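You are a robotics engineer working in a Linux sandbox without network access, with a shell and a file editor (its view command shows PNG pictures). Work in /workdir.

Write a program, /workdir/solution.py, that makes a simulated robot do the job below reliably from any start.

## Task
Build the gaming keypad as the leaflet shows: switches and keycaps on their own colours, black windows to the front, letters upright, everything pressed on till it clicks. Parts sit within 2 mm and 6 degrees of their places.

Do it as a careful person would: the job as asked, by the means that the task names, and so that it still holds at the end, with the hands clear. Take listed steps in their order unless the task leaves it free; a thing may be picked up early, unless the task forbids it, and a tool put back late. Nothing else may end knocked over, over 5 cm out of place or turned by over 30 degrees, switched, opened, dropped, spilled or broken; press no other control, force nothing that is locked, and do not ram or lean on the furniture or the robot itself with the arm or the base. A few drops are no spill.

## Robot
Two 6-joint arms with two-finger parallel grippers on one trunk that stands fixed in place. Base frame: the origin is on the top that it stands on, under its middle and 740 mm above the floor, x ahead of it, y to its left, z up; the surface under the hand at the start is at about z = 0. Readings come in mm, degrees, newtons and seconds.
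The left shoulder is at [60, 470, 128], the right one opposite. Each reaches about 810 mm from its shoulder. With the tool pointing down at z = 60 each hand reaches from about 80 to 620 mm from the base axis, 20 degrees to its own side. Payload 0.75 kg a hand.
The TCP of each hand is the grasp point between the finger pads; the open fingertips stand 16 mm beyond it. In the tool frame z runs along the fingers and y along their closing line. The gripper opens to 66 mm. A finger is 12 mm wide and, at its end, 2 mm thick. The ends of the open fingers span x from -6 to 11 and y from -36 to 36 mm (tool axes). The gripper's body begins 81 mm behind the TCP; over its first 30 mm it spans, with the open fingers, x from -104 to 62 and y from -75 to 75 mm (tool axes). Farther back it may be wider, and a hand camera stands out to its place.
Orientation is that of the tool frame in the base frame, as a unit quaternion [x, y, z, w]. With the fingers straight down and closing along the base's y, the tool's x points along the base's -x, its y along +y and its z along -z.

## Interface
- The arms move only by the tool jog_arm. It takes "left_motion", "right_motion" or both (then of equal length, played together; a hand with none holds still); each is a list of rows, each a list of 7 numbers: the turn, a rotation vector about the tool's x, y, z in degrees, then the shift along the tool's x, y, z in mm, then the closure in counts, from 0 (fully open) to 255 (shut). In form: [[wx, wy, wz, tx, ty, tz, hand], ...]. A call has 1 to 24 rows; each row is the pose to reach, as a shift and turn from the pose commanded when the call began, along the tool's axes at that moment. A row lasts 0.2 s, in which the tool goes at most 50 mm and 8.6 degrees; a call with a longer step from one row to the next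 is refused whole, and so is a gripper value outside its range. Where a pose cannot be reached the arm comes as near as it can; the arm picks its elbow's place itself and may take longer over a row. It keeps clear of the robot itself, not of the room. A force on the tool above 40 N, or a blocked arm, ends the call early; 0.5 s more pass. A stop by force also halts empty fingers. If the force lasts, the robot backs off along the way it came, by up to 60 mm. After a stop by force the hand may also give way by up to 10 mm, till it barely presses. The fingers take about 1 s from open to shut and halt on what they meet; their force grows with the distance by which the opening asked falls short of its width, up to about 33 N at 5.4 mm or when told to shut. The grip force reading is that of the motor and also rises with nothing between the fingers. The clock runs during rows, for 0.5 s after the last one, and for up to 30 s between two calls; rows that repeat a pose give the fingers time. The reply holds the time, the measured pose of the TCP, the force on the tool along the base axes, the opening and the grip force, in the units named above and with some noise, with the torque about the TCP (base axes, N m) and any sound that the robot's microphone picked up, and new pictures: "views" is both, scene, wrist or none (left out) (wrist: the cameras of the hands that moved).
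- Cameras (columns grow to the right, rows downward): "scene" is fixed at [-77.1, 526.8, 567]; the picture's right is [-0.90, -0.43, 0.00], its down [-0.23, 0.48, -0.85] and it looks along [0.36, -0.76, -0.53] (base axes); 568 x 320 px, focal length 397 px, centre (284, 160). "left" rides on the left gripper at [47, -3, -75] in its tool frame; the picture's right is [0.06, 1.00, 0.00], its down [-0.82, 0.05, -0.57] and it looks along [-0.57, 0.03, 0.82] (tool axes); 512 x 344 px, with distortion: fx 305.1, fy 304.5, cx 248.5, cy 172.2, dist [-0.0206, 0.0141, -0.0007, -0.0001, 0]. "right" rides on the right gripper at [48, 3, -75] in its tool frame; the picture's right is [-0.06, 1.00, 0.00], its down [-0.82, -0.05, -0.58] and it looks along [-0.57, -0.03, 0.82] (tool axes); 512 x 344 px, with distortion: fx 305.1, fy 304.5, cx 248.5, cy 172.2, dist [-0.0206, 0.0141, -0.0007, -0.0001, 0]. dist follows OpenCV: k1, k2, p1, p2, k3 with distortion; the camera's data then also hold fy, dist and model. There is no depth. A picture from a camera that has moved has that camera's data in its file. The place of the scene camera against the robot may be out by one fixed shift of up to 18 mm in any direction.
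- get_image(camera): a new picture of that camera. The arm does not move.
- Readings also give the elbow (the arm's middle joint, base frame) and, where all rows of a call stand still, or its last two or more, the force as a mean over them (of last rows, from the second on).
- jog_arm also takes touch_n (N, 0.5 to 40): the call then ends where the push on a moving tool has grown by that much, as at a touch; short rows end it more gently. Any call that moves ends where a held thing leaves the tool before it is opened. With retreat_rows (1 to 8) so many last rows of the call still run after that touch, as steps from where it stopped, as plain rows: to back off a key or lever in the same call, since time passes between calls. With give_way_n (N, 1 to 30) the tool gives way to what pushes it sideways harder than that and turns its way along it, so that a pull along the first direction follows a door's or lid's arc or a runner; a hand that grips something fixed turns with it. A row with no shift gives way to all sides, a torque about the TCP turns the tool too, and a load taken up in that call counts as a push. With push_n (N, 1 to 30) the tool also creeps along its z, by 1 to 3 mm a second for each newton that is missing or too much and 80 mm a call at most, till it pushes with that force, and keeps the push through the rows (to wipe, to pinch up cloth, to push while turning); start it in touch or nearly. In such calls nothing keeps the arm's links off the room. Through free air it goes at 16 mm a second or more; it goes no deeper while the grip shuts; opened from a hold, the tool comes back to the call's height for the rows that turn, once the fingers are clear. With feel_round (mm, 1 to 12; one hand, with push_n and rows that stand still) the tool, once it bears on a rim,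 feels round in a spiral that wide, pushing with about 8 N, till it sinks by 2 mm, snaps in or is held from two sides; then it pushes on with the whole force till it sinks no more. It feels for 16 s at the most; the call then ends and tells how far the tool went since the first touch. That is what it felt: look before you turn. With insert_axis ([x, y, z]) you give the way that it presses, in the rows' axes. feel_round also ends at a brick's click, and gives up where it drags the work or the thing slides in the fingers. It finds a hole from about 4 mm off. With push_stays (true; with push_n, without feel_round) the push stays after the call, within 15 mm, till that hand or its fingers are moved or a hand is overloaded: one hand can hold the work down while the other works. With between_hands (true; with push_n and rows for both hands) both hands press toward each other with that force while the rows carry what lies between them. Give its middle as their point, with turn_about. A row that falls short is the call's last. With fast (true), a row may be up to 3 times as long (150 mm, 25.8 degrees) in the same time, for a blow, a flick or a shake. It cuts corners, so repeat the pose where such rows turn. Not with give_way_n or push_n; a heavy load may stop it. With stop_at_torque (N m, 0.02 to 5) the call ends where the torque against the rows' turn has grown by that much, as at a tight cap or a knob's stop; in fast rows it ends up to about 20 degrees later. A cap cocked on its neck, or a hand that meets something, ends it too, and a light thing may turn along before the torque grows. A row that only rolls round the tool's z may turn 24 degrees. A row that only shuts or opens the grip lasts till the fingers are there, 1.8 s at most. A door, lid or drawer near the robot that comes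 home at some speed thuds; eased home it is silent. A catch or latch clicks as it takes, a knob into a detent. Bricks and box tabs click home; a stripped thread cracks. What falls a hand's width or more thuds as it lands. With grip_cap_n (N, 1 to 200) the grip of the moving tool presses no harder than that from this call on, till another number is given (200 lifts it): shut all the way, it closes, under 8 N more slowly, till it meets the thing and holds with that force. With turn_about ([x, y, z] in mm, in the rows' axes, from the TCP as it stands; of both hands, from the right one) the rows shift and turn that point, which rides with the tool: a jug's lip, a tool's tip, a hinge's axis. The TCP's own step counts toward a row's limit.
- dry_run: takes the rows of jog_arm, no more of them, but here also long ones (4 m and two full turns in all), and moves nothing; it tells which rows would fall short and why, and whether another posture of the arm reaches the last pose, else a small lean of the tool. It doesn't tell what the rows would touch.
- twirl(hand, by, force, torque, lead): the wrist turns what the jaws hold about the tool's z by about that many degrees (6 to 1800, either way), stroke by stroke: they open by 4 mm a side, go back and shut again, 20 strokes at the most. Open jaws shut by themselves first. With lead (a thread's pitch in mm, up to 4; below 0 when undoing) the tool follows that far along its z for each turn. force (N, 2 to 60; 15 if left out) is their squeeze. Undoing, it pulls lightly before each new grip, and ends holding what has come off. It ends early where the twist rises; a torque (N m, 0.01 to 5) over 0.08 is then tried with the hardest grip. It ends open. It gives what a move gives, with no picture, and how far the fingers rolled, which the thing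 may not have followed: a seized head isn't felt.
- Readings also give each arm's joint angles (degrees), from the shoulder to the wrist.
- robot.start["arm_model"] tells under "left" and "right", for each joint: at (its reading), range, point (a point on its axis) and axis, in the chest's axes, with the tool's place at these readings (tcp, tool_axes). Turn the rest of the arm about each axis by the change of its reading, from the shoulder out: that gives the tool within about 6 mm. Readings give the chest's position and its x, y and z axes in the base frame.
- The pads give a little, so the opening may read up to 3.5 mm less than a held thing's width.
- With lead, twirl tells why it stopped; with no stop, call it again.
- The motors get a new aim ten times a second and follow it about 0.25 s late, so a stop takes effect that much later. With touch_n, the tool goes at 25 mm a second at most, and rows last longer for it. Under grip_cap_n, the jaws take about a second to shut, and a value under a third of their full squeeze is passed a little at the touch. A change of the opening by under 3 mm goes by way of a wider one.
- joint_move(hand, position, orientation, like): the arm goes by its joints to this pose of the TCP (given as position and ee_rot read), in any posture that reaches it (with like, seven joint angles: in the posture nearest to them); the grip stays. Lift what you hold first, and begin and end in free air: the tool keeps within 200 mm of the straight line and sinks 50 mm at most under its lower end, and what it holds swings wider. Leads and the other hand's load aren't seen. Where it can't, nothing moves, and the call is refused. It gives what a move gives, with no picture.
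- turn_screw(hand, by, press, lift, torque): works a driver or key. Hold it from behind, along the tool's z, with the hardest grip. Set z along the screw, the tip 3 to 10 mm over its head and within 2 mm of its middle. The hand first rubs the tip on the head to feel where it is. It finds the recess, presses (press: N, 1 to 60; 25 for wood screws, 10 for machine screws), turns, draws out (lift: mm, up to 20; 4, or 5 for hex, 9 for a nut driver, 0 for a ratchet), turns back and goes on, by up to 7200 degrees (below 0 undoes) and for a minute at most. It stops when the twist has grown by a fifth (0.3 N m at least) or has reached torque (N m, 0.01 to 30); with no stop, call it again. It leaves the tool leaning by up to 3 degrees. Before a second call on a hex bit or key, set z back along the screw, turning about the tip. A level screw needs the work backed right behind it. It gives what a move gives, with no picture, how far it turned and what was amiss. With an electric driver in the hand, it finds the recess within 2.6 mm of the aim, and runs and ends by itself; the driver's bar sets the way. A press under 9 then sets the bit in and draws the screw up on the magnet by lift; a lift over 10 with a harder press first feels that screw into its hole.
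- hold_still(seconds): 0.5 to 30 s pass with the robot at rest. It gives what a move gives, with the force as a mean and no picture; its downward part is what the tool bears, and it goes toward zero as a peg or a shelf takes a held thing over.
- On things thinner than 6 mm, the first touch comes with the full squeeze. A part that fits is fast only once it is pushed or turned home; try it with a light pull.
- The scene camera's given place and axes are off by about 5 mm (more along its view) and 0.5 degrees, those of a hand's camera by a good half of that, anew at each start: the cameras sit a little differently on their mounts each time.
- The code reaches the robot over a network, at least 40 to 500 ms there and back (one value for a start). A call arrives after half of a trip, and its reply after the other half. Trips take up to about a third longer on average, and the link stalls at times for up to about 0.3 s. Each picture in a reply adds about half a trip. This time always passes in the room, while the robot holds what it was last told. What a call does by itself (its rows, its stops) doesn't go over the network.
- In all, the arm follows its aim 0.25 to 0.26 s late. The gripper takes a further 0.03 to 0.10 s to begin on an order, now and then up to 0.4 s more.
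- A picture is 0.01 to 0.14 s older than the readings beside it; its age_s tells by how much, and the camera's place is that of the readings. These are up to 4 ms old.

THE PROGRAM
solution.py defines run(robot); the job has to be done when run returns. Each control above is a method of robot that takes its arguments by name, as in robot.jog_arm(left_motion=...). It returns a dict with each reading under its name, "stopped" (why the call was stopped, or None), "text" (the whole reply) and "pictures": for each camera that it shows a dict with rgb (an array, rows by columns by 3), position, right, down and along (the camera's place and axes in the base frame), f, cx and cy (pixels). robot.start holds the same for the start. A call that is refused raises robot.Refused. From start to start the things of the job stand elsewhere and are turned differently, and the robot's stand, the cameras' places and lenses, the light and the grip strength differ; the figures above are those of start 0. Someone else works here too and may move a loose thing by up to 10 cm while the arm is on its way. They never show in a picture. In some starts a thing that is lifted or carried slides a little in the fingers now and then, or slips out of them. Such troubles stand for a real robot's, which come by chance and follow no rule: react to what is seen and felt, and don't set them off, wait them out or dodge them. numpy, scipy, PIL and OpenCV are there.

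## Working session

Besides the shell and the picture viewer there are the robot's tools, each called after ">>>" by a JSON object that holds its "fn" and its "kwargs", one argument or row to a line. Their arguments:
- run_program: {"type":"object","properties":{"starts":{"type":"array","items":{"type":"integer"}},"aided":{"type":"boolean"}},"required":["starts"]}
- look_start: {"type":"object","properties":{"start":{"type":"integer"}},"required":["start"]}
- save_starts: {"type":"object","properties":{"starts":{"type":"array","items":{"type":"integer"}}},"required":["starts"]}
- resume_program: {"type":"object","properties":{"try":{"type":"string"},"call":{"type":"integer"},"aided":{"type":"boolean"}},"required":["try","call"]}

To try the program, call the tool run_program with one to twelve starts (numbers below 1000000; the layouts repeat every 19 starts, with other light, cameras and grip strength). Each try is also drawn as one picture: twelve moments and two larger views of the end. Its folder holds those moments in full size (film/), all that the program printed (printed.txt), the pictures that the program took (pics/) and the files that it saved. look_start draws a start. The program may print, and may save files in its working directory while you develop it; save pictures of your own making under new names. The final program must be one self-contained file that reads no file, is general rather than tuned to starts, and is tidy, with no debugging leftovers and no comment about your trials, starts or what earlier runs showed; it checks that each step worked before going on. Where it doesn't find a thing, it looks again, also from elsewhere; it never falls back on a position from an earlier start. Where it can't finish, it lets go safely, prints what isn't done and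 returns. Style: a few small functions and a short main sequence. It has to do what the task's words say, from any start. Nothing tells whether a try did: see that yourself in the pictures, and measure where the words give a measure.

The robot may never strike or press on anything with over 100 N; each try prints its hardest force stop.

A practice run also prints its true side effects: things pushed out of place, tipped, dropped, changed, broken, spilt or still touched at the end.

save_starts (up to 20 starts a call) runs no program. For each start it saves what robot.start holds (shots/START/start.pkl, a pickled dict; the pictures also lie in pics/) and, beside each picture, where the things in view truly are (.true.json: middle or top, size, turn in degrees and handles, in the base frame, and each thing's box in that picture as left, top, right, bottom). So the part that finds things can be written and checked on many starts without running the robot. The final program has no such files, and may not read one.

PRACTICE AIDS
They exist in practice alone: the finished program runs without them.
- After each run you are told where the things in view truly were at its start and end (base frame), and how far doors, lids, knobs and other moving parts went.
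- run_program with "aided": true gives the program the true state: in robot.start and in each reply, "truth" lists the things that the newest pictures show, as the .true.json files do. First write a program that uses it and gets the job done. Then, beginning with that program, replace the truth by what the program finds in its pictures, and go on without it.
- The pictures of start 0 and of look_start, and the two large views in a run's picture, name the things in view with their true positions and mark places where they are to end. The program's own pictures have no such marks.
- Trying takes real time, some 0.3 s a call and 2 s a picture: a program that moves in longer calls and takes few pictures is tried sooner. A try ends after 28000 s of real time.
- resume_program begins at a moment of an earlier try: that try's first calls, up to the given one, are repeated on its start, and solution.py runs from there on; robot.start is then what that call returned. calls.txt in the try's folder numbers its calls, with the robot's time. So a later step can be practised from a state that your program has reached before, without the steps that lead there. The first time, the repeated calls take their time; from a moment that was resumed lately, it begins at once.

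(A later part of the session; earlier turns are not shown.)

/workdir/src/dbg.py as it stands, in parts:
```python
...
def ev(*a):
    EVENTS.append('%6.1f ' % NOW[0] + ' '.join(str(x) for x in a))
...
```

>>> {"fn": "run_program", "kwargs": {
  "starts": [171,172,173,174,175,176,177,178,179,180,181,182]
}}

```text
start 171: the program ran to its end; ended at 1500 s after 646 calls; force stops 0; side effects: none; picture: runs/024_start171/film.png
truly, at the start (base frame, mm): keypad case middle [188.0, -46.0, 20.0], turned -70.0 degrees; red key switch middle [228.0, 162.0, 14.0], turned -91.0 degrees; yellow key switch middle [265.0, 152.0, 14.0], turned -85.0 degrees; green key switch middle [227.0, 72.0, 14.0], turned -91.0 degrees; blue key switch middle [274.0, 93.0, 14.0], turned -91.0 degrees; white key switch middle [227.0, 117.0, 14.0], turned -91.0 degrees; red keycap middle [257.0, -176.0, 11.0], turned -136.0 degrees; yellow keycap middle [224.0, -148.0, 11.0], turned -91.0 degrees; green keycap middle [270.0, -216.0, 11.0], turned -91.0 degrees; blue keycap middle [208.0, -240.0, 11.0], turned 57.0 degrees; white keycap middle [223.0, -193.0, 11.0], turned -91.0 degrees; keypad top frame middle [324.0, -40.0, 17.0], turned -91.0 degrees; volume knob middle [110.0, -32.0, 8.0], turned 43.0 degrees; small beige work board middle [280.0, -39.0, 7.0], turned -91.0 degrees; keypad leaflet middle [513.0, -55.0, 133.0], turned -95.0 degrees; blue power lead middle [371.0, -576.0, 3.0]
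truly, at the end (base frame, mm): keypad case middle [223.0, -37.0, 23.0], turned -91.0 degrees; red key switch middle [224.0, 13.0, 25.0], turned -93.0 degrees; yellow key switch middle [223.0, -6.0, 25.0], turned -92.0 degrees; green key switch middle [223.0, -25.0, 25.0], turned -91.0 degrees; blue key switch middle [222.0, -44.0, 25.0], turned -91.0 degrees; white key switch middle [222.0, -63.0, 25.0], turned -91.0 degrees; red keycap middle [224.0, 13.0, 34.0], turned -92.0 degrees; yellow keycap middle [290.0, -150.0, 15.0], turned -179.0 degrees; green keycap middle [270.0, -216.0, 11.0], turned -91.0 degrees; blue keycap middle [208.0, -240.0, 11.0], turned 57.0 degrees; white keycap middle [223.0, -193.0, 11.0], turned -91.0 degrees; keypad top frame middle [324.0, -40.0, 17.0], turned -91.0 degrees; volume knob middle [110.0, -32.0, 8.0], turned 43.0 degrees; small beige work board middle [280.0, -39.0, 7.0], turned -91.0 degrees; keypad leaflet middle [513.0, -55.0, 133.0], turned -95.0 degrees; red t-shirt middle [463.0, 312.0, 44.0]
136 red switch: FORCED DROP
239 yellow switch: FORCED DROP
443 green switch: stopped in row 6 (left hand): the held thing left the tool; the commanded pose is now the measured one
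772 blue switch: FORCED DROP
994 blue switch: stopped in row 11 (right hand): the held thing left the tool; the commanded pose is now the measured one
1158 white switch: FORCED DROP
1378 yellow cap: FORCED DROP
^^^^^^^^^^^
  File "solution.py", line 1570, in _read
    if NOW[0] > MAX_T: raise KeyboardInterrupt('too long')
                       ^^^^^^^^^^^^^^^^^^^^^^^^^^^^^^^^^^^
KeyboardInterrupt: too long

t 1500 cpu 407 shots 144 calls 503

start 172: the program ran to its end; ended at 1501 s after 593 calls; force stops 0; side effects: none; picture: runs/024_start172/film.png
truly, at the start (base frame, mm): keypad case middle [107.0, 77.0, 17.0], turned -104.0 degrees; red key switch middle [225.0, 300.0, 14.0], turned -90.0 degrees; yellow key switch middle [286.0, 282.0, 14.0], turned -78.0 degrees; green key switch middle [225.0, 210.0, 14.0], turned -90.0 degrees; blue key switch middle [272.0, 232.0, 14.0], turned -90.0 degrees; white key switch middle [225.0, 255.0, 14.0], turned -90.0 degrees; red keycap middle [272.0, -32.0, 11.0], turned -90.0 degrees; yellow keycap middle [225.0, -10.0, 11.0], turned -90.0 degrees; green keycap middle [272.0, -77.0, 11.0], turned -90.0 degrees; blue keycap middle [225.0, -100.0, 11.0], turned -90.0 degrees; white keycap middle [225.0, -55.0, 11.0], turned -90.0 degrees; keypad top frame middle [324.0, 100.0, 17.0], turned -90.0 degrees; volume knob middle [270.0, -178.0, 8.0], turned 50.0 degrees; keypad leaflet middle [517.0, 79.0, 133.0], turned -90.0 degrees; small beige work board middle [280.0, 100.0, 7.0], turned -90.0 degrees; red t-shirt middle [463.0, 462.0, 44.0]
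truly, at the end (base frame, mm): keypad case middle [129.0, -12.0, 17.0], turned -90.0 degrees; red key switch middle [128.0, 38.0, 19.0], turned -91.0 degrees; yellow key switch middle [128.0, 19.0, 19.0], turned -90.0 degrees; green key switch middle [129.0, 0.0, 19.0], turned -91.0 degrees; blue key switch middle [129.0, -19.0, 19.0], turned -91.0 degrees; white key switch middle [129.0, -38.0, 19.0], turned -90.0 degrees; red keycap middle [80.0, 37.0, 9.0], turned -135.0 degrees; yellow keycap middle [225.0, -10.0, 11.0], turned -90.0 degrees; green keycap middle [272.0, -77.0, 11.0], turned -90.0 degrees; blue keycap middle [225.0, -100.0, 11.0], turned -90.0 degrees; white keycap middle [225.0, -55.0, 11.0], turned -90.0 degrees; keypad top frame middle [324.0, 100.0, 17.0], turned -90.0 degrees; volume knob middle [270.0, -178.0, 8.0], turned 50.0 degrees; small beige work board middle [280.0, 100.0, 7.0], turned -90.0 degrees; blue plug middle [229.0, -406.0, 6.0], turned 90.0 degrees; blue plug middle [229.0, -446.0, 6.0], turned 90.0 degrees
135 red switch: FORCED DROP
318 yellow switch: FORCED DROP
406 green switch: FORCED DROP
561 green switch: the green switch is not where it was seen
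580 green switch: the green switch is not where it was seen
604 green switch: the green switch is not where it was seen
669 green switch: the green switch is not where it was seen
928 white switch: FORCED DROP
1038 white switch: the white switch is not where it was seen
1059 white switch: the white switch is not where it was seen
1293 red cap: FORCED DROP
1304 red cap: no hand can reach the red cap
1309 red cap: no hand can reach the red cap
^^^^^^^^^^^
  File "solution.py", line 1570, in _read
    if NOW[0] > MAX_T: raise KeyboardInterrupt('too long')
                       ^^^^^^^^^^^^^^^^^^^^^^^^^^^^^^^^^^^
KeyboardInterrupt: too long

t 1501 cpu 491 shots 152 calls 442

start 173: the program ran to its end; ended at 1506 s after 624 calls; force stops 0; side effects: none; picture: runs/024_start173/film.png
truly, at the start (base frame, mm): keypad case middle [91.0, 217.0, 17.0], turned -45.0 degrees; red key switch middle [225.0, 300.0, 14.0], turned -90.0 degrees; yellow key switch middle [272.0, 277.0, 14.0], turned -90.0 degrees; green key switch middle [241.0, 215.0, 14.0], turned 9.0 degrees; blue key switch middle [272.0, 232.0, 14.0], turned -90.0 degrees; white key switch middle [225.0, 255.0, 14.0], turned -90.0 degrees; red keycap middle [285.0, -42.0, 11.0], turned 16.0 degrees; yellow keycap middle [225.0, -10.0, 11.0], turned -90.0 degrees; green keycap middle [291.0, -92.0, 11.0], turned -148.0 degrees; blue keycap middle [225.0, -100.0, 11.0], turned -90.0 degrees; white keycap middle [225.0, -55.0, 11.0], turned -90.0 degrees; keypad top frame middle [324.0, 100.0, 17.0], turned -90.0 degrees; volume knob middle [366.0, -35.0, 11.0], turned -120.0 degrees; small beige work board middle [280.0, 100.0, 7.0], turned -90.0 degrees; keypad leaflet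 middle [493.0, 102.0, 133.0], turned -92.0 degrees; red t-shirt middle [463.0, 462.0, 44.0]
truly, at the end (base frame, mm): keypad case middle [120.0, -5.0, 17.0], turned -90.0 degrees; red keycap middle [120.0, 45.0, 28.0], turned -91.0 degrees; yellow keycap middle [120.0, 26.0, 28.0], turned -91.0 degrees; green keycap middle [120.0, 7.0, 28.0], turned -91.0 degrees; blue keycap middle [120.0, -12.0, 28.0], turned -91.0 degrees; white keycap middle [120.0, -31.0, 28.0], turned -91.0 degrees; keypad top frame middle [82.0, 11.0, 15.0], turned -96.0 degrees; volume knob middle [366.0, -35.0, 11.0], turned -120.0 degrees; blue power lead middle [371.0, -426.0, 3.0]; small beige work board middle [280.0, 100.0, 7.0], turned -90.0 degrees; red t-shirt middle [463.0, 462.0, 44.0]; yellow power lead middle [408.0, -502.0, 3.0]; keypad leaflet middle [493.0, 102.0, 133.0], turned -92.0 degrees
637 green cap: FORCED DROP
958 white cap: FORCED DROP
1114 frame: FORCED DROP
1166 frame: the frame is not where it was seen
1242 frame: the frame is not where it was seen
1320 frame: the frame is not where it was seen
1398 frame: the frame is not where it was seen
1476 frame: the frame is not where it was seen
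^^^^^^^^^^^
  File "solution.py", line 1570, in _read
    if NOW[0] > MAX_T: raise KeyboardInterrupt('too long')
                       ^^^^^^^^^^^^^^^^^^^^^^^^^^^^^^^^^^^
KeyboardInterrupt: too long

t 1506 cpu 253 shots 160 calls 465

start 174: the program ran to its end; ended at 1501 s after 412 calls; force stops 0; side effects: none; picture: runs/024_start174/film.png
truly, at the start (base frame, mm): keypad case middle [243.0, 56.0, 23.0], turned -89.0 degrees; red key switch middle [222.0, 255.0, 14.0], turned -89.0 degrees; yellow key switch middle [269.0, 233.0, 14.0], turned -89.0 degrees; green key switch middle [224.0, 165.0, 14.0], turned -89.0 degrees; blue key switch middle [270.0, 188.0, 14.0], turned -89.0 degrees; white key switch middle [208.0, 214.0, 14.0], turned -9.0 degrees; red keycap middle [277.0, -76.0, 11.0], turned -89.0 degrees; yellow keycap middle [228.0, -42.0, 11.0], turned 96.0 degrees; green keycap middle [278.0, -121.0, 11.0], turned -89.0 degrees; blue keycap middle [231.0, -145.0, 11.0], turned -89.0 degrees; white keycap middle [213.0, -105.0, 11.0], turned -148.0 degrees; keypad top frame middle [325.0, 57.0, 17.0], turned -89.0 degrees; volume knob middle [280.0, 150.0, 14.0], turned 176.0 degrees; small beige work board middle [281.0, 56.0, 7.0], turned -89.0 degrees; keypad leaflet middle [528.0, 74.0, 133.0], turned -96.0 degrees; red t-shirt middle [463.0, 413.0, 44.0]
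truly, at the end (base frame, mm): keypad case middle [119.0, 3.0, 17.0], turned -89.0 degrees; red key switch middle [-23.0, 110.0, 8.0], turned 159.0 degrees; yellow key switch middle [269.0, 233.0, 14.0], turned -89.0 degrees; green key switch middle [224.0, 165.0, 14.0], turned -89.0 degrees; blue key switch middle [270.0, 188.0, 14.0], turned -89.0 degrees; white key switch middle [208.0, 214.0, 14.0], turned -9.0 degrees; red keycap middle [277.0, -76.0, 11.0], turned -89.0 degrees; yellow keycap middle [228.0, -42.0, 11.0], turned 96.0 degrees; green keycap middle [278.0, -121.0, 11.0], turned -89.0 degrees; blue keycap middle [231.0, -145.0, 11.0], turned -89.0 degrees; white keycap middle [213.0, -105.0, 11.0], turned -148.0 degrees; keypad top frame middle [325.0, 57.0, 17.0], turned -89.0 degrees; volume knob middle [280.0, 150.0, 14.0], turned 176.0 degrees; blue power lead middle [371.0, -476.0, 3.0]; red t-shirt middle [471.0, 423.0, 39.0]; small beige work board middle [281.0, 56.0, 7.0], turned -89.0 degrees
133 red switch: FORCED DROP
255 red switch: the red switch is not where it was seen
604 red switch: the red switch is not to be seen
947 red switch: the red switch is not to be seen
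1301 red switch: the red switch is not to be seen
^^^^^^^^^^^
  File "solution.py", line 1570, in _read
    if NOW[0] > MAX_T: raise KeyboardInterrupt('too long')
                       ^^^^^^^^^^^^^^^^^^^^^^^^^^^^^^^^^^^
KeyboardInterrupt: too long

t 1501 cpu 665 shots 152 calls 261

start 175: the program ran to its end; ended at 1048 s after 377 calls; force stops 4, the hardest at 50 N; side effects: none; picture: runs/024_start175/film.png
truly, at the start (base frame, mm): keypad case middle [101.0, 108.0, 17.0], turned 26.0 degrees; red key switch middle [227.0, 197.0, 14.0], turned -92.0 degrees; yellow key switch middle [273.0, 173.0, 14.0], turned -92.0 degrees; green key switch middle [235.0, 121.0, 14.0], turned 18.0 degrees; blue key switch middle [272.0, 128.0, 14.0], turned -92.0 degrees; white key switch middle [226.0, 152.0, 14.0], turned -92.0 degrees; red keycap middle [264.0, -136.0, 11.0], turned -92.0 degrees; yellow keycap middle [218.0, -113.0, 11.0], turned -92.0 degrees; green keycap middle [263.0, -181.0, 11.0], turned -92.0 degrees; blue keycap middle [215.0, -203.0, 11.0], turned -92.0 degrees; white keycap middle [216.0, -158.0, 11.0], turned -92.0 degrees; keypad top frame middle [320.0, -6.0, 17.0], turned -92.0 degrees; volume knob middle [238.0, -4.0, 14.0], turned 170.0 degrees; keypad leaflet middle [488.0, 40.0, 133.0], turned -93.0 degrees; small beige work board middle [276.0, -4.0, 7.0], turned -92.0 degrees; red t-shirt middle [463.0, 362.0, 44.0]
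truly, at the end (base frame, mm): keypad case middle [115.0, 25.0, 17.0], turned -92.0 degrees; red key switch middle [117.0, 75.0, 19.0], turned -92.0 degrees; yellow key switch middle [116.0, 56.0, 19.0], turned -93.0 degrees; green key switch middle [115.0, 37.0, 19.0], turned -92.0 degrees; blue key switch middle [207.0, 82.0, 14.0], turned -161.0 degrees; white key switch middle [226.0, 152.0, 14.0], turned -92.0 degrees; red keycap middle [264.0, -136.0, 11.0], turned -92.0 degrees; yellow keycap middle [218.0, -113.0, 11.0], turned -92.0 degrees; blue keycap middle [215.0, -203.0, 11.0], turned -92.0 degrees; white keycap middle [216.0, -158.0, 11.0], turned -92.0 degrees; keypad top frame middle [320.0, -6.0, 17.0], turned -92.0 degrees; volume knob middle [238.0, -4.0, 14.0], turned 170.0 degrees; small beige work board middle [276.0, -5.0, 7.0], turned -92.0 degrees; red t-shirt middle [463.0, 362.0, 44.0]; keypad leaflet middle [488.0, 40.0, 133.0], turned -93.0 degrees; blue plug middle [229.0, -506.0, 6.0], turned 90.0 degrees
153 red switch: FORCED DROP
337 yellow switch: FORCED DROP
555 blue switch: the blue switch is not where it was seen
612 blue switch: FORCED DROP
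677 blue switch: the blue switch is not where it was seen
731 blue switch: the blue switch is not where it was seen
913 blue switch: the blue switch looks different each time
957 blue switch: stopped in row 8 (right hand): the force on the tool passed its limit at 48 N (the readings are from after the stop); the commanded pose is now the measured one
964 clearing the hand: stopped in row 3 (right hand): the force on the tool passed its limit at 45 N (the readings are from after the stop); the commanded pose is now the measured one
970 clearing the hand: stopped in row 9 (right hand): the force on the tool passed its limit at 44 N (the readings are from after the stop); the commanded pose is now the measured one
978 clearing the hand: stopped in row 3 (right hand): the force on the tool passed its limit at 50 N (the readings are from after the stop); the commanded pose is now the measured one
1047 blue switch: the blue switch is not where it was seen
STATE['prints'] == MAX_SETBACKS: raise KeyboardInterrupt('too many setbacks')
                                        ^^^^^^^^^^^^^^^^^^^^^^^^^^^^^^^^^^^^^^^^^^^^
KeyboardInterrupt: too many setbacks

t 1047 cpu 296 shots 91 calls 288

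start 176: the program ran to its end; ended at 1502 s after 619 calls; force stops 0; side effects: none; picture: runs/024_start176/film.png
truly, at the start (base frame, mm): keypad case middle [98.0, 152.0, 17.0], turned 110.0 degrees; red key switch middle [225.0, 300.0, 14.0], turned -90.0 degrees; yellow key switch middle [272.0, 277.0, 14.0], turned -90.0 degrees; green key switch middle [220.0, 192.0, 14.0], turned 96.0 degrees; blue key switch middle [272.0, 232.0, 14.0], turned -90.0 degrees; white key switch middle [225.0, 255.0, 14.0], turned -90.0 degrees; red keycap middle [272.0, -32.0, 11.0], turned -90.0 degrees; yellow keycap middle [231.0, -1.0, 11.0], turned -139.0 degrees; green keycap middle [272.0, -77.0, 11.0], turned -90.0 degrees; blue keycap middle [225.0, -100.0, 11.0], turned -90.0 degrees; white keycap middle [225.0, -55.0, 11.0], turned -90.0 degrees; keypad top frame middle [324.0, 100.0, 17.0], turned -90.0 degrees; volume knob middle [335.0, -45.0, 14.0], turned -33.0 degrees; red t-shirt middle [463.0, 462.0, 44.0]; keypad leaflet middle [493.0, 99.0, 133.0], turned -88.0 degrees; small beige work board middle [280.0, 100.0, 7.0], turned -90.0 degrees
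truly, at the end (base frame, mm): keypad case middle [115.0, -92.0, 17.0], turned 0.0 degrees; red key switch middle [65.0, -92.0, 19.0], turned -1.0 degrees; yellow key switch middle [84.0, -92.0, 19.0], turned -2.0 degrees; green key switch middle [103.0, -92.0, 19.0], turned -2.0 degrees; blue key switch middle [122.0, -92.0, 19.0], turned -2.0 degrees; white key switch middle [141.0, -93.0, 19.0], turned -1.0 degrees; red keycap middle [317.0, -121.0, 11.0], turned -91.0 degrees; yellow keycap middle [231.0, -1.0, 11.0], turned -139.0 degrees; green keycap middle [273.0, -77.0, 11.0], turned -90.0 degrees; blue keycap middle [226.0, -100.0, 11.0], turned -90.0 degrees; white keycap middle [225.0, -55.0, 11.0], turned -90.0 degrees; keypad top frame middle [324.0, 100.0, 17.0], turned -90.0 degrees; volume knob middle [335.0, -45.0, 14.0], turned -33.0 degrees; small beige work board middle [280.0, 100.0, 7.0], turned -90.0 degrees; keypad leaflet middle [493.0, 99.0, 133.0], turned -88.0 degrees; blue plug middle [229.0, -406.0, 6.0], turned 90.0 degrees
274 green switch: FORCED DROP
325 green switch: the green switch is not where it was seen
661 white switch: FORCED DROP
736 white switch: the white switch is not where it was seen
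805 white switch: the white switch is not where it was seen
873 white switch: the white switch is not where it was seen
1022 white switch: the white switch is not where it was seen
1051 white switch: the white switch is not where it was seen
^^^^^^^^^^^
  File "solution.py", line 1570, in _read
    if NOW[0] > MAX_T: raise KeyboardInterrupt('too long')
                       ^^^^^^^^^^^^^^^^^^^^^^^^^^^^^^^^^^^
KeyboardInterrupt: too long

t 1502 cpu 462 shots 136 calls 484

start 177: the program ran to its end; ended at 1364 s after 602 calls; force stops 0; side effects: none; picture: runs/024_start177/film.png
truly, at the start (base frame, mm): keypad case middle [142.0, -139.0, 17.0], turned -83.0 degrees; red key switch middle [225.0, 309.0, 14.0], turned -89.0 degrees; yellow key switch middle [272.0, 287.0, 14.0], turned -89.0 degrees; green key switch middle [227.0, 219.0, 14.0], turned -89.0 degrees; blue key switch middle [273.0, 242.0, 14.0], turned -89.0 degrees; white key switch middle [226.0, 264.0, 14.0], turned -89.0 degrees; red keycap middle [295.0, -5.0, 11.0], turned 94.0 degrees; yellow keycap middle [231.0, -1.0, 11.0], turned -89.0 degrees; green keycap middle [279.0, -67.0, 11.0], turned -89.0 degrees; blue keycap middle [245.0, -98.0, 11.0], turned 15.0 degrees; white keycap middle [232.0, -46.0, 11.0], turned -89.0 degrees; keypad top frame middle [328.0, 111.0, 17.0], turned -89.0 degrees; volume knob middle [126.0, 146.0, 8.0], turned 140.0 degrees; small beige work board middle [284.0, 110.0, 7.0], turned -89.0 degrees; keypad leaflet middle [532.0, 127.0, 133.0], turned -81.0 degrees; blue plug middle [229.0, -406.0, 6.0], turned 90.0 degrees
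truly, at the end (base frame, mm): keypad case middle [116.0, 17.0, 17.0], turned -89.0 degrees; red keycap middle [115.0, 67.0, 28.0], turned -88.0 degrees; yellow keycap middle [115.0, 48.0, 28.0], turned -89.0 degrees; green keycap middle [116.0, 29.0, 28.0], turned -89.0 degrees; blue keycap middle [116.0, 10.0, 28.0], turned -89.0 degrees; white keycap middle [116.0, -9.0, 28.0], turned -91.0 degrees; keypad top frame middle [116.0, 17.0, 20.0], turned -89.0 degrees; volume knob middle [117.0, -33.0, 32.0], turned 123.0 degrees; blue plug middle [229.0, -406.0, 6.0], turned 90.0 degrees; blue plug middle [229.0, -446.0, 6.0], turned 90.0 degrees; yellow plug middle [229.0, -482.0, 6.0], turned 90.0 degrees; blue power lead middle [371.0, -426.0, 3.0]; yellow plug middle [229.0, -522.0, 6.0], turned 90.0 degrees; small beige work board middle [284.0, 110.0, 7.0], turned -89.0 degrees; red t-shirt middle [463.0, 462.0, 44.0]; modular power supply middle [310.0, -605.0, 76.0], turned -90.0 degrees
315 blue switch: FORCED DROP
449 white switch: stopped in row 12 (left hand): the held thing left the tool; the commanded pose is now the measured one
536 white switch: FORCED DROP
645 white switch: the white switch is not where it was seen
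957 green cap: FORCED DROP
1364 the keypad is built
t 1364 cpu 314 shots 132 calls 472

start 178: the program ran to its end; ended at 1501 s after 593 calls; force stops 0; side effects: none; picture: runs/024_start178/film.png
truly, at the start (base frame, mm): keypad case middle [93.0, 180.0, 17.0], turned 103.0 degrees; red key switch middle [215.0, 306.0, 14.0], turned -89.0 degrees; yellow key switch middle [262.0, 283.0, 14.0], turned -89.0 degrees; green key switch middle [216.0, 216.0, 14.0], turned -89.0 degrees; blue key switch middle [263.0, 238.0, 14.0], turned -89.0 degrees; white key switch middle [228.0, 253.0, 14.0], turned -145.0 degrees; red keycap middle [274.0, -34.0, 11.0], turned -117.0 degrees; yellow keycap middle [218.0, -4.0, 11.0], turned -89.0 degrees; green keycap middle [266.0, -71.0, 11.0], turned -89.0 degrees; blue keycap middle [220.0, -94.0, 11.0], turned -89.0 degrees; white keycap middle [219.0, -49.0, 11.0], turned -89.0 degrees; keypad top frame middle [316.0, 107.0, 17.0], turned -89.0 degrees; volume knob middle [316.0, 233.0, 14.0], turned 168.0 degrees; yellow power lead middle [408.0, -502.0, 3.0]; modular power supply middle [310.0, -605.0, 76.0], turned -90.0 degrees; blue power lead middle [371.0, -426.0, 3.0]
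truly, at the end (base frame, mm): keypad case middle [114.0, 11.0, 17.0], turned -90.0 degrees; yellow key switch middle [114.0, 41.0, 19.0], turned -89.0 degrees; green key switch middle [114.0, 22.0, 19.0], turned -92.0 degrees; blue key switch middle [114.0, 3.0, 19.0], turned -90.0 degrees; white key switch middle [114.0, -16.0, 19.0], turned -91.0 degrees; red keycap middle [114.0, 61.0, 28.0], turned -90.0 degrees; yellow keycap middle [114.0, 41.0, 28.0], turned -90.0 degrees; green keycap middle [162.0, -2.0, 5.0], turned -162.0 degrees; blue keycap middle [220.0, -95.0, 11.0], turned -89.0 degrees; white keycap middle [219.0, -50.0, 11.0], turned -89.0 degrees; keypad top frame middle [316.0, 107.0, 17.0], turned -89.0 degrees; volume knob middle [316.0, 233.0, 14.0], turned 168.0 degrees; small beige work board middle [272.0, 106.0, 7.0], turned -89.0 degrees; red t-shirt middle [463.0, 462.0, 44.0]; keypad leaflet middle [501.0, 48.0, 133.0], turned -92.0 degrees; small brown carton back bottom flap middle [184.0, 50.0, -274.0], turned to 0.0 degrees (shut 90.0, open 0.0)
truly, parts that move: small brown carton back bottom flap turns from 90 (shut) to 0 (open) degrees: 0 at the start, 0 to 0 on the way, 0 at the end
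405 green switch: FORCED DROP
515 green switch: the green switch is not where it was seen
634 blue switch: FORCED DROP
703 blue switch: the fingers closed to 2.9 mm and do not hold the blue switch
780 blue switch: the fingers closed to 2.8 mm and do not hold the blue switch
849 blue switch: the fingers closed to 3.3 mm and do not hold the blue switch
1035 white switch: FORCED DROP
1181 red cap: FORCED DROP
1341 yellow cap: FORCED DROP
^^^^^^^^^^^
  File "solution.py", line 1570, in _read
    if NOW[0] > MAX_T: raise KeyboardInterrupt('too long')
                       ^^^^^^^^^^^^^^^^^^^^^^^^^^^^^^^^^^^
KeyboardInterrupt: too long

t 1501 cpu 369 shots 140 calls 454

start 179: the program ran to its end; ended at 1222 s after 431 calls; force stops 0; side effects: none; picture: runs/024_start179/film.png
truly, at the start (base frame, mm): keypad case middle [89.0, 116.0, 17.0], turned 63.0 degrees; red key switch middle [239.0, 317.0, 14.0], turned -120.0 degrees; yellow key switch middle [272.0, 277.0, 14.0], turned -90.0 degrees; green key switch middle [225.0, 210.0, 14.0], turned -90.0 degrees; blue key switch middle [272.0, 232.0, 14.0], turned -90.0 degrees; white key switch middle [225.0, 255.0, 14.0], turned -90.0 degrees; red keycap middle [272.0, -32.0, 11.0], turned -90.0 degrees; yellow keycap middle [225.0, -10.0, 11.0], turned -90.0 degrees; green keycap middle [272.0, -77.0, 11.0], turned -90.0 degrees; blue keycap middle [222.0, -118.0, 11.0], turned 35.0 degrees; white keycap middle [225.0, -55.0, 11.0], turned -90.0 degrees; keypad top frame middle [324.0, 100.0, 17.0], turned -90.0 degrees; volume knob middle [191.0, 104.0, 11.0], turned -100.0 degrees; keypad leaflet middle [475.0, 22.0, 133.0], turned -89.0 degrees; small beige work board middle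 [280.0, 100.0, 7.0], turned -90.0 degrees; red t-shirt middle [463.0, 462.0, 44.0]
truly, at the end (base frame, mm): keypad case middle [116.0, 3.0, 17.0], turned -90.0 degrees; red key switch middle [116.0, 53.0, 19.0], turned -91.0 degrees; yellow key switch middle [116.0, 34.0, 19.0], turned -90.0 degrees; green key switch middle [116.0, 15.0, 19.0], turned -91.0 degrees; blue key switch middle [122.0, -136.0, 8.0], turned -2.0 degrees; white key switch middle [225.0, 255.0, 14.0], turned -90.0 degrees; red keycap middle [272.0, -32.0, 11.0], turned -90.0 degrees; yellow keycap middle [225.0, -10.0, 11.0], turned -90.0 degrees; green keycap middle [272.0, -77.0, 11.0], turned -90.0 degrees; blue keycap middle [222.0, -118.0, 11.0], turned 35.0 degrees; white keycap middle [225.0, -55.0, 11.0], turned -90.0 degrees; keypad top frame middle [324.0, 100.0, 17.0], turned -90.0 degrees; volume knob middle [191.0, 104.0, 11.0], turned -100.0 degrees; small beige work board middle [280.0, 100.0, 7.0], turned -90.0 degrees; blue plug middle [229.0, -406.0, 6.0], turned 90.0 degrees; red t-shirt middle [463.0, 462.0, 44.0]
167 red switch: stopped in row 17 (left hand): the held thing left the tool; the commanded pose is now the measured one
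362 yellow switch: FORCED DROP
516 green switch: FORCED DROP
665 blue switch: FORCED DROP
766 blue switch: stopped in row 10 (right hand): the held thing left the tool; the commanded pose is now the measured one
872 blue switch: the fingers closed to 14.5 mm and do not hold the blue switch
891 blue switch: the blue switch is not where it was seen
953 blue switch: the blue switch is not where it was seen
1016 blue switch: the blue switch is not where it was seen
1081 blue switch: the blue switch is not where it was seen
1149 blue switch: the blue switch is not where it was seen
1221 blue switch: the blue switch is not where it was seen
STATE['prints'] == MAX_SETBACKS: raise KeyboardInterrupt('too many setbacks')
                                        ^^^^^^^^^^^^^^^^^^^^^^^^^^^^^^^^^^^^^^^^^^^^
KeyboardInterrupt: too many setbacks

t 1221 cpu 328 shots 111 calls 322

start 180: the program ran to its end; ended at 1510 s after 513 calls; force stops 0; side effects: none; picture: runs/024_start180/film.png
truly, at the start (base frame, mm): keypad case middle [88.0, 208.0, 17.0], turned -59.0 degrees; red key switch middle [223.0, 304.0, 14.0], turned -94.0 degrees; yellow key switch middle [268.0, 292.0, 14.0], turned 75.0 degrees; green key switch middle [217.0, 214.0, 14.0], turned -94.0 degrees; blue key switch middle [273.0, 214.0, 14.0], turned -130.0 degrees; white key switch middle [220.0, 259.0, 14.0], turned -94.0 degrees; red keycap middle [248.0, -31.0, 11.0], turned -94.0 degrees; yellow keycap middle [203.0, -5.0, 11.0], turned -94.0 degrees; green keycap middle [245.0, -75.0, 11.0], turned -94.0 degrees; blue keycap middle [197.0, -95.0, 11.0], turned -94.0 degrees; white keycap middle [200.0, -50.0, 11.0], turned -94.0 degrees; keypad top frame middle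 [309.0, 98.0, 17.0], turned -94.0 degrees; volume knob middle [191.0, -181.0, 8.0], turned -80.0 degrees; red t-shirt middle [463.0, 463.0, 44.0]; keypad leaflet middle [502.0, 23.0, 133.0], turned -84.0 degrees; small beige work board middle [265.0, 101.0, 7.0], turned -94.0 degrees
truly, at the end (base frame, mm): keypad case middle [152.0, 73.0, 17.0], turned -93.0 degrees; red key switch middle [155.0, 123.0, 19.0], turned -93.0 degrees; yellow key switch middle [154.0, 104.0, 19.0], turned -92.0 degrees; green key switch middle [153.0, 85.0, 19.0], turned -93.0 degrees; blue key switch middle [152.0, 66.0, 19.0], turned -93.0 degrees; white key switch middle [152.0, 49.0, 22.0], turned -28.0 degrees; red keycap middle [248.0, -31.0, 11.0], turned -94.0 degrees; yellow keycap middle [240.0, 36.0, 11.0], turned -96.0 degrees; green keycap middle [245.0, -76.0, 11.0], turned -94.0 degrees; blue keycap middle [197.0, -96.0, 11.0], turned -94.0 degrees; white keycap middle [200.0, -51.0, 11.0], turned -94.0 degrees; keypad top frame middle [309.0, 98.0, 17.0], turned -94.0 degrees; volume knob middle [191.0, -181.0, 8.0], turned -80.0 degrees; blue plug middle [229.0, -406.0, 6.0], turned 90.0 degrees; blue plug middle [229.0, -446.0, 6.0], turned 90.0 degrees; blue power lead middle [371.0, -426.0, 3.0]
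241 green switch: stopped in row 2 (left hand): the held thing left the tool; the commanded pose is now the measured one
338 blue switch: FORCED DROP
648 blue switch: the blue switch is not where it was seen
684 blue switch: the blue switch is not where it was seen
766 blue switch: the blue switch is not where it was seen
896 blue switch: the blue switch is not where it was seen
925 blue switch: the fingers closed to 14.2 mm and do not hold the blue switch
940 blue switch: the blue switch is not where it was seen
1190 white switch: FORCED DROP
1232 white switch: stopped in row 4 (left hand): the held thing left the tool; the commanded pose is now the measured one
^^^^^^^^^^^
  File "solution.py", line 1570, in _read
    if NOW[0] > MAX_T: raise KeyboardInterrupt('too long')
                       ^^^^^^^^^^^^^^^^^^^^^^^^^^^^^^^^^^^
KeyboardInterrupt: too long

t 1510 cpu 561 shots 139 calls 375

start 181: the program ran to its end; ended at 1033 s after 504 calls; force stops 0; side effects: none; picture: runs/024_start181/film.png
truly, at the start (base frame, mm): keypad case middle [97.0, 131.0, 17.0], turned -12.0 degrees; red key switch middle [232.0, 260.0, 14.0], turned -92.0 degrees; yellow key switch middle [278.0, 236.0, 14.0], turned -92.0 degrees; green key switch middle [229.0, 170.0, 14.0], turned -92.0 degrees; blue key switch middle [281.0, 181.0, 14.0], turned 125.0 degrees; white key switch middle [238.0, 210.0, 14.0], turned -175.0 degrees; red keycap middle [269.0, -73.0, 11.0], turned -92.0 degrees; yellow keycap middle [223.0, -50.0, 11.0], turned -92.0 degrees; green keycap middle [267.0, -118.0, 11.0], turned -92.0 degrees; blue keycap middle [210.0, -128.0, 11.0], turned 101.0 degrees; white keycap middle [221.0, -95.0, 11.0], turned -92.0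 degrees; keypad top frame middle [325.0, 57.0, 17.0], turned -92.0 degrees; volume knob middle [368.0, -64.0, 10.0], turned 87.0 degrees; keypad leaflet middle [520.0, 47.0, 133.0], turned -88.0 degrees; small beige work board middle [281.0, 59.0, 7.0], turned -92.0 degrees; red t-shirt middle [463.0, 413.0, 44.0]
truly, at the end (base frame, mm): keypad case middle [112.0, -5.0, 17.0], turned -92.0 degrees; green key switch middle [113.0, 7.0, 19.0], turned -91.0 degrees; red keycap middle [114.0, 45.0, 28.0], turned -93.0 degrees; yellow keycap middle [113.0, 26.0, 28.0], turned -94.0 degrees; green keycap middle [113.0, 7.0, 28.0], turned -93.0 degrees; blue keycap middle [112.0, -12.0, 28.0], turned -94.0 degrees; white keycap middle [111.0, -31.0, 28.0], turned -93.0 degrees; keypad top frame middle [112.0, -5.0, 20.0], turned -92.0 degrees; volume knob middle [110.0, -55.0, 32.0], turned -161.0 degrees; blue plug middle [229.0, -456.0, 6.0], turned 90.0 degrees; blue plug middle [229.0, -496.0, 6.0], turned 90.0 degrees; yellow plug middle [229.0, -532.0, 6.0], turned 90.0 degrees; blue power lead middle [371.0, -476.0, 3.0]; red t-shirt middle [463.0, 413.0, 44.0]; yellow plug middle [229.0, -572.0, 6.0], turned 90.0 degrees; small beige work board middle [281.0, 59.0, 7.0], turned -92.0 degrees
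735 white cap: FORCED DROP
1033 the keypad is built
t 1033 cpu 171 shots 113 calls 393

start 182: the program ran to its end; ended at 1502 s after 657 calls; force stops 0; side effects: none; picture: runs/024_start182/film.png
truly, at the start (base frame, mm): keypad case middle [65.0, 211.0, 17.0], turned 86.0 degrees; red key switch middle [154.0, 295.0, 14.0], turned -90.0 degrees; yellow key switch middle [201.0, 272.0, 14.0], turned -90.0 degrees; green key switch middle [141.0, 186.0, 14.0], turned -48.0 degrees; blue key switch middle [201.0, 227.0, 14.0], turned -90.0 degrees; white key switch middle [154.0, 250.0, 14.0], turned -90.0 degrees; red keycap middle [200.0, -37.0, 11.0], turned -90.0 degrees; yellow keycap middle [153.0, -15.0, 11.0], turned -90.0 degrees; green keycap middle [200.0, -82.0, 11.0], turned -90.0 degrees; white keycap middle [153.0, -60.0, 11.0], turned -90.0 degrees; keypad top frame middle [253.0, 94.0, 17.0], turned -90.0 degrees; volume knob middle [51.0, -138.0, 8.0], turned 140.0 degrees; yellow power lead middle [358.0, -502.0, 3.0]; blue power lead middle [321.0, -426.0, 3.0]; modular power supply middle [260.0, -605.0, 76.0], turned -90.0 degrees; red t-shirt middle [413.0, 462.0, 44.0]
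truly, at the end (base frame, mm): keypad case middle [147.0, 84.0, 23.0], turned -90.0 degrees; white key switch middle [147.0, 57.0, 25.0], turned -90.0 degrees; red keycap middle [147.0, 134.0, 34.0], turned -91.0 degrees; yellow keycap middle [147.0, 115.0, 34.0], turned -90.0 degrees; green keycap middle [147.0, 96.0, 34.0], turned -89.0 degrees; blue keycap middle [147.0, 77.0, 34.0], turned -90.0 degrees; white keycap middle [144.0, -30.0, 11.0], turned 180.0 degrees; keypad top frame middle [253.0, 94.0, 17.0], turned -90.0 degrees; volume knob middle [51.0, -138.0, 8.0], turned 140.0 degrees; small beige work board middle [209.0, 94.0, 7.0], turned -90.0 degrees; red t-shirt middle [413.0, 462.0, 44.0]; keypad leaflet middle [446.0, 76.0, 133.0], turned -78.0 degrees; folded red t-shirt middle [269.0, -239.0, -256.0], turned -89.0 degrees; blue plug middle [179.0, -406.0, 6.0], turned 90.0 degrees; folded red t-shirt middle [286.0, -234.0, -276.0], turned -91.0 degrees; blue plug middle [179.0, -446.0, 6.0], turned 90.0 degrees
184 yellow switch: the fingers closed to 0.0 mm and do not hold the yellow switch
437 red cap: FORCED DROP
673 green cap: FORCED DROP
806 blue cap: FORCED DROP
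933 white cap: FORCED DROP
1000 white cap: the white cap looks different each time
1286 white cap: the white cap looks different each time
^^^^^^^^^^^
  File "solution.py", line 1570, in _read
    if NOW[0] > MAX_T: raise KeyboardInterrupt('too long')
                       ^^^^^^^^^^^^^^^^^^^^^^^^^^^^^^^^^^^
KeyboardInterrupt: too long

t 1502 cpu 383 shots 151 calls 507
```

```bash
cd /workdir; cat > dev/ev.sh <<'E'
#!/bin/bash
# ev.sh RUN START t0 t1 name
awk -v a=$3 -v b=$4 '$1>=a && $1<=b' /workdir/runs/$(printf %03d $1)_start$2/events.txt | grep -v "fit keypad\|fit case\|  bear\|  grip\|  creep\|    rel\|    held" | awk -v n="$5" '!/find_k|fit frame/ || index($0,n)' | cut -c1-130 | sed 's/  */ /g; s/ call [0-9]*//; s/trust //; s/score //'
E
chmod +x dev/ev.sh; dev/ev.sh 24 179 766 1020 "blue switch"
```

```text
 773.9 #69 right [170.5 -3.8 149.7 y-180.0 t0.8] w 66.2
 780.3 #70 right [171.4 -3.5 149.5 y-180.0 t0.6] w 66.2
 790.8 #71 right [113.5 -65.8 150.2 y89.9 t0.2] w 66.2
 790.8 find_key blue switch [114.4 -19.3 26.0 y-145.9 t175.3] 0.97 0.65
 790.8 grasp blue switch right [122.4 -20.8 36.4 y172.4 t42.0] cost 225 open 27
 801.0 #72 right [143.2 -22.6 62.6 y172.4 t42.5] w 66.2
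 801.0 find_key blue switch [117.6 -20.2 25.3 y93.7 t178.4] 0.82 0.66
 801.0 grasp blue switch right [125.5 -21.1 36.1 y173.9 t42.0] cost 233 open 27
 809.8 #73 right [126.3 -20.1 37.8 y173.8 t42.2] w 27.0
 809.8 fit blue switch [117.0 -20.0 24.8 y115.6 t178.0] 0.64/181 [-0.6 0.2 -0.5 0.4 -0.3 0.5]
 820.6 #74 right [123.7 -20.7 36.0 y174.7 t41.9] w 14.3
 820.6 fit blue switch [117.2 -20.0 24.7 y-65.4 t178.0] 0.69/110 [ 0.1 -0.1 -0.1 -0. 0. -0. ]
 823.4 took [ 2.9 -6.9 -29.6 101.5 -101.7 40.9]
 823.4 shelf blue switch [116.6 -140.0 6.9 y-90.6 t106.2]
 848.6 #75 right [59.4 -137.2 152.1 y0.1 t0.3] w 65.5
 848.6 find_key blue switch [120.2 -137.5 9.5 y105.4 t116.3] 1.03 0.75
 848.6 grasp blue switch right [133.5 -137.6 19.4 y6.3 t30.7] cost 142 open 33
 855.8 #76 right [149.3 -138.4 49.7 y6.3 t31.1] w 65.5
 855.8 find_key blue switch [121.4 -139.1 11.5 y179.5 t103.9] 0.73 0.70
 855.8 find_key blue switch [121.3 -139.1 11.4 y179.7 t103.8] 0.74 0.72
 855.8 grasp blue switch right [134.9 -139.4 22.1 y-0.7 t30.0] cost 144 open 33
 862.8 #77 right [136.0 -139.6 22.6 y-0.9 t30.0] w 33.4
 862.8 fit blue switch [120.8 -138.6 13.3 y-178.1 t105.1] 0.64/183 [-0.6 0.5 1.9 0.4 1.2 1.6]
 867.0 best_spin blue switch [120.4 -138.7 13.0 y2.3 t108.0] 0.76 0.70
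 869.7 #78 right [133.3 -137.9 23.9 y0.8 t31.4] w 14.5
 869.7 fit blue switch [119.3 -137.2 14.2 y5.4 t105.0] 0.34/128 [-1.5 0.8 0.9 1.2 -0. 2. ]
 871.9 PRINT blue switch: the fingers closed to 14.5 mm and do not hold the blue switch
 879.1 #79 right [63.2 -140.6 148.8 y-0.1 t0.2] w 65.9
 879.1 find_key blue switch [120.4 -135.9 8.4 y-19.1 t119.8] 1.03 0.81
 879.1 grasp blue switch right [131.4 -136.1 19.8 y169.7 t42.4] cost 182 open 33
 891.1 #80 right [152.0 -135.8 42.6 y170.1 t42.5] w 65.9
 891.1 find_key blue switch [119.2 -137.1 7.3 y-178.5 t101.0] 0.82 0.51
 891.1 find_key blue switch [112.5 -136.4 4.5 y-176.2 t102.4] 0.76 0.51
 891.1 find_key blue switch [121.3 -137.1 8.2 y178.8 t100.3] 0.82 0.50
 891.1 PRINT blue switch: the blue switch is not where it was seen
 906.3 #81 right [61.1 -135.0 148.9 y0.4 t0.4] w 65.9
 925.0 #82 right [180.3 -136.7 149.4 y179.7 t0.4] w 65.9
 925.0 find_key blue switch [119.6 -136.2 7.9 y178.1 t117.5] 1.00 0.82
 925.0 find_key blue switch [121.2 -136.3 10.9 y88.0 t116.5] 1.01 0.82
 932.3 #83 right [122.6 -195.9 148.5 y90.1 t0.0] w 65.9
 941.6 #84 right [129.9 -196.0 149.8 y179.9 t0.1] w 65.9
 941.6 find_key blue switch [120.6 -134.0 7.0 y-79.4 t110.8] 0.84 0.67
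 946.7 #85 right [129.4 -64.8 150.8 y179.8 t0.2] w 65.9
 946.7 find_key blue switch [120.1 -136.0 8.3 y86.4 t116.9] 1.03 0.76
 946.7 find_key blue switch [120.2 -135.5 9.1 y-88.8 t118.8] 1.05 0.84
 946.7 grasp blue switch right [131.1 -137.1 20.7 y176.8 t42.1] cost 109 open 33
 952.8 #86 right [152.5 -139.7 46.0 y177.1 t42.2] w 65.9
 952.8 find_key blue switch [120.4 -137.2 7.7 y178.7 t100.1] 0.81 0.51
 952.8 find_key blue switch [112.5 -136.3 4.3 y-176.9 t102.5] 0.76 0.54
 952.8 find_key blue switch [121.6 -137.3 8.3 y178.4 t99.6] 0.81 0.51
 952.8 PRINT blue switch: the blue switch is not where it was seen
 967.9 #87 right [59.2 -135.2 149.4 y0.2 t0.3] w 65.9
 984.0 #88 right [179.0 -136.4 148.9 y180.0 t0.4] w 65.9
 984.0 find_key blue switch [120.2 -136.2 9.6 y89.2 t118.6] 1.01 0.83
 984.0 find_key blue switch [120.7 -136.2 10.6 y88.9 t118.6] 1.02 0.83
 991.1 #89 right [121.9 -196.1 148.9 y90.3 t0.1] w 65.9
1002.5 #90 right [130.0 -195.8 150.2 y179.8 t0.1] w 65.9
1002.5 find_key blue switch [120.4 -133.5 6.6 y-163.7 t110.2] 0.81 0.79
1002.5 find_key blue switch [120.9 -134.0 7.8 y105.1 t109.6] 0.80 0.77
1009.4 #91 right [130.2 -62.7 149.0 y179.7 t0.1] w 65.9
1009.4 find_key blue switch [119.6 -136.5 6.6 y-90.0 t116.3] 1.00 0.72
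1009.4 find_key blue switch [120.2 -135.5 9.4 y90.3 t118.0] 1.06 0.82
1009.4 grasp blue switch right [131.1 -136.7 21.0 y177.2 t42.1] cost -29 open 33
1016.2 #92 right [152.1 -138.3 46.1 y177.6 t42.2] w 65.9
1016.2 find_key blue switch [119.3 -137.2 7.1 y-179.3 t100.7] 0.82 0.51
1016.2 find_key blue switch [114.5 -136.5 5.0 y179.5 t102.4] 0.80 0.49
1016.2 find_key blue switch [122.9 -137.2 8.7 y177.9 t99.8] 0.82 0.49
1016.2 PRINT blue switch: the blue switch is not where it was seen
```

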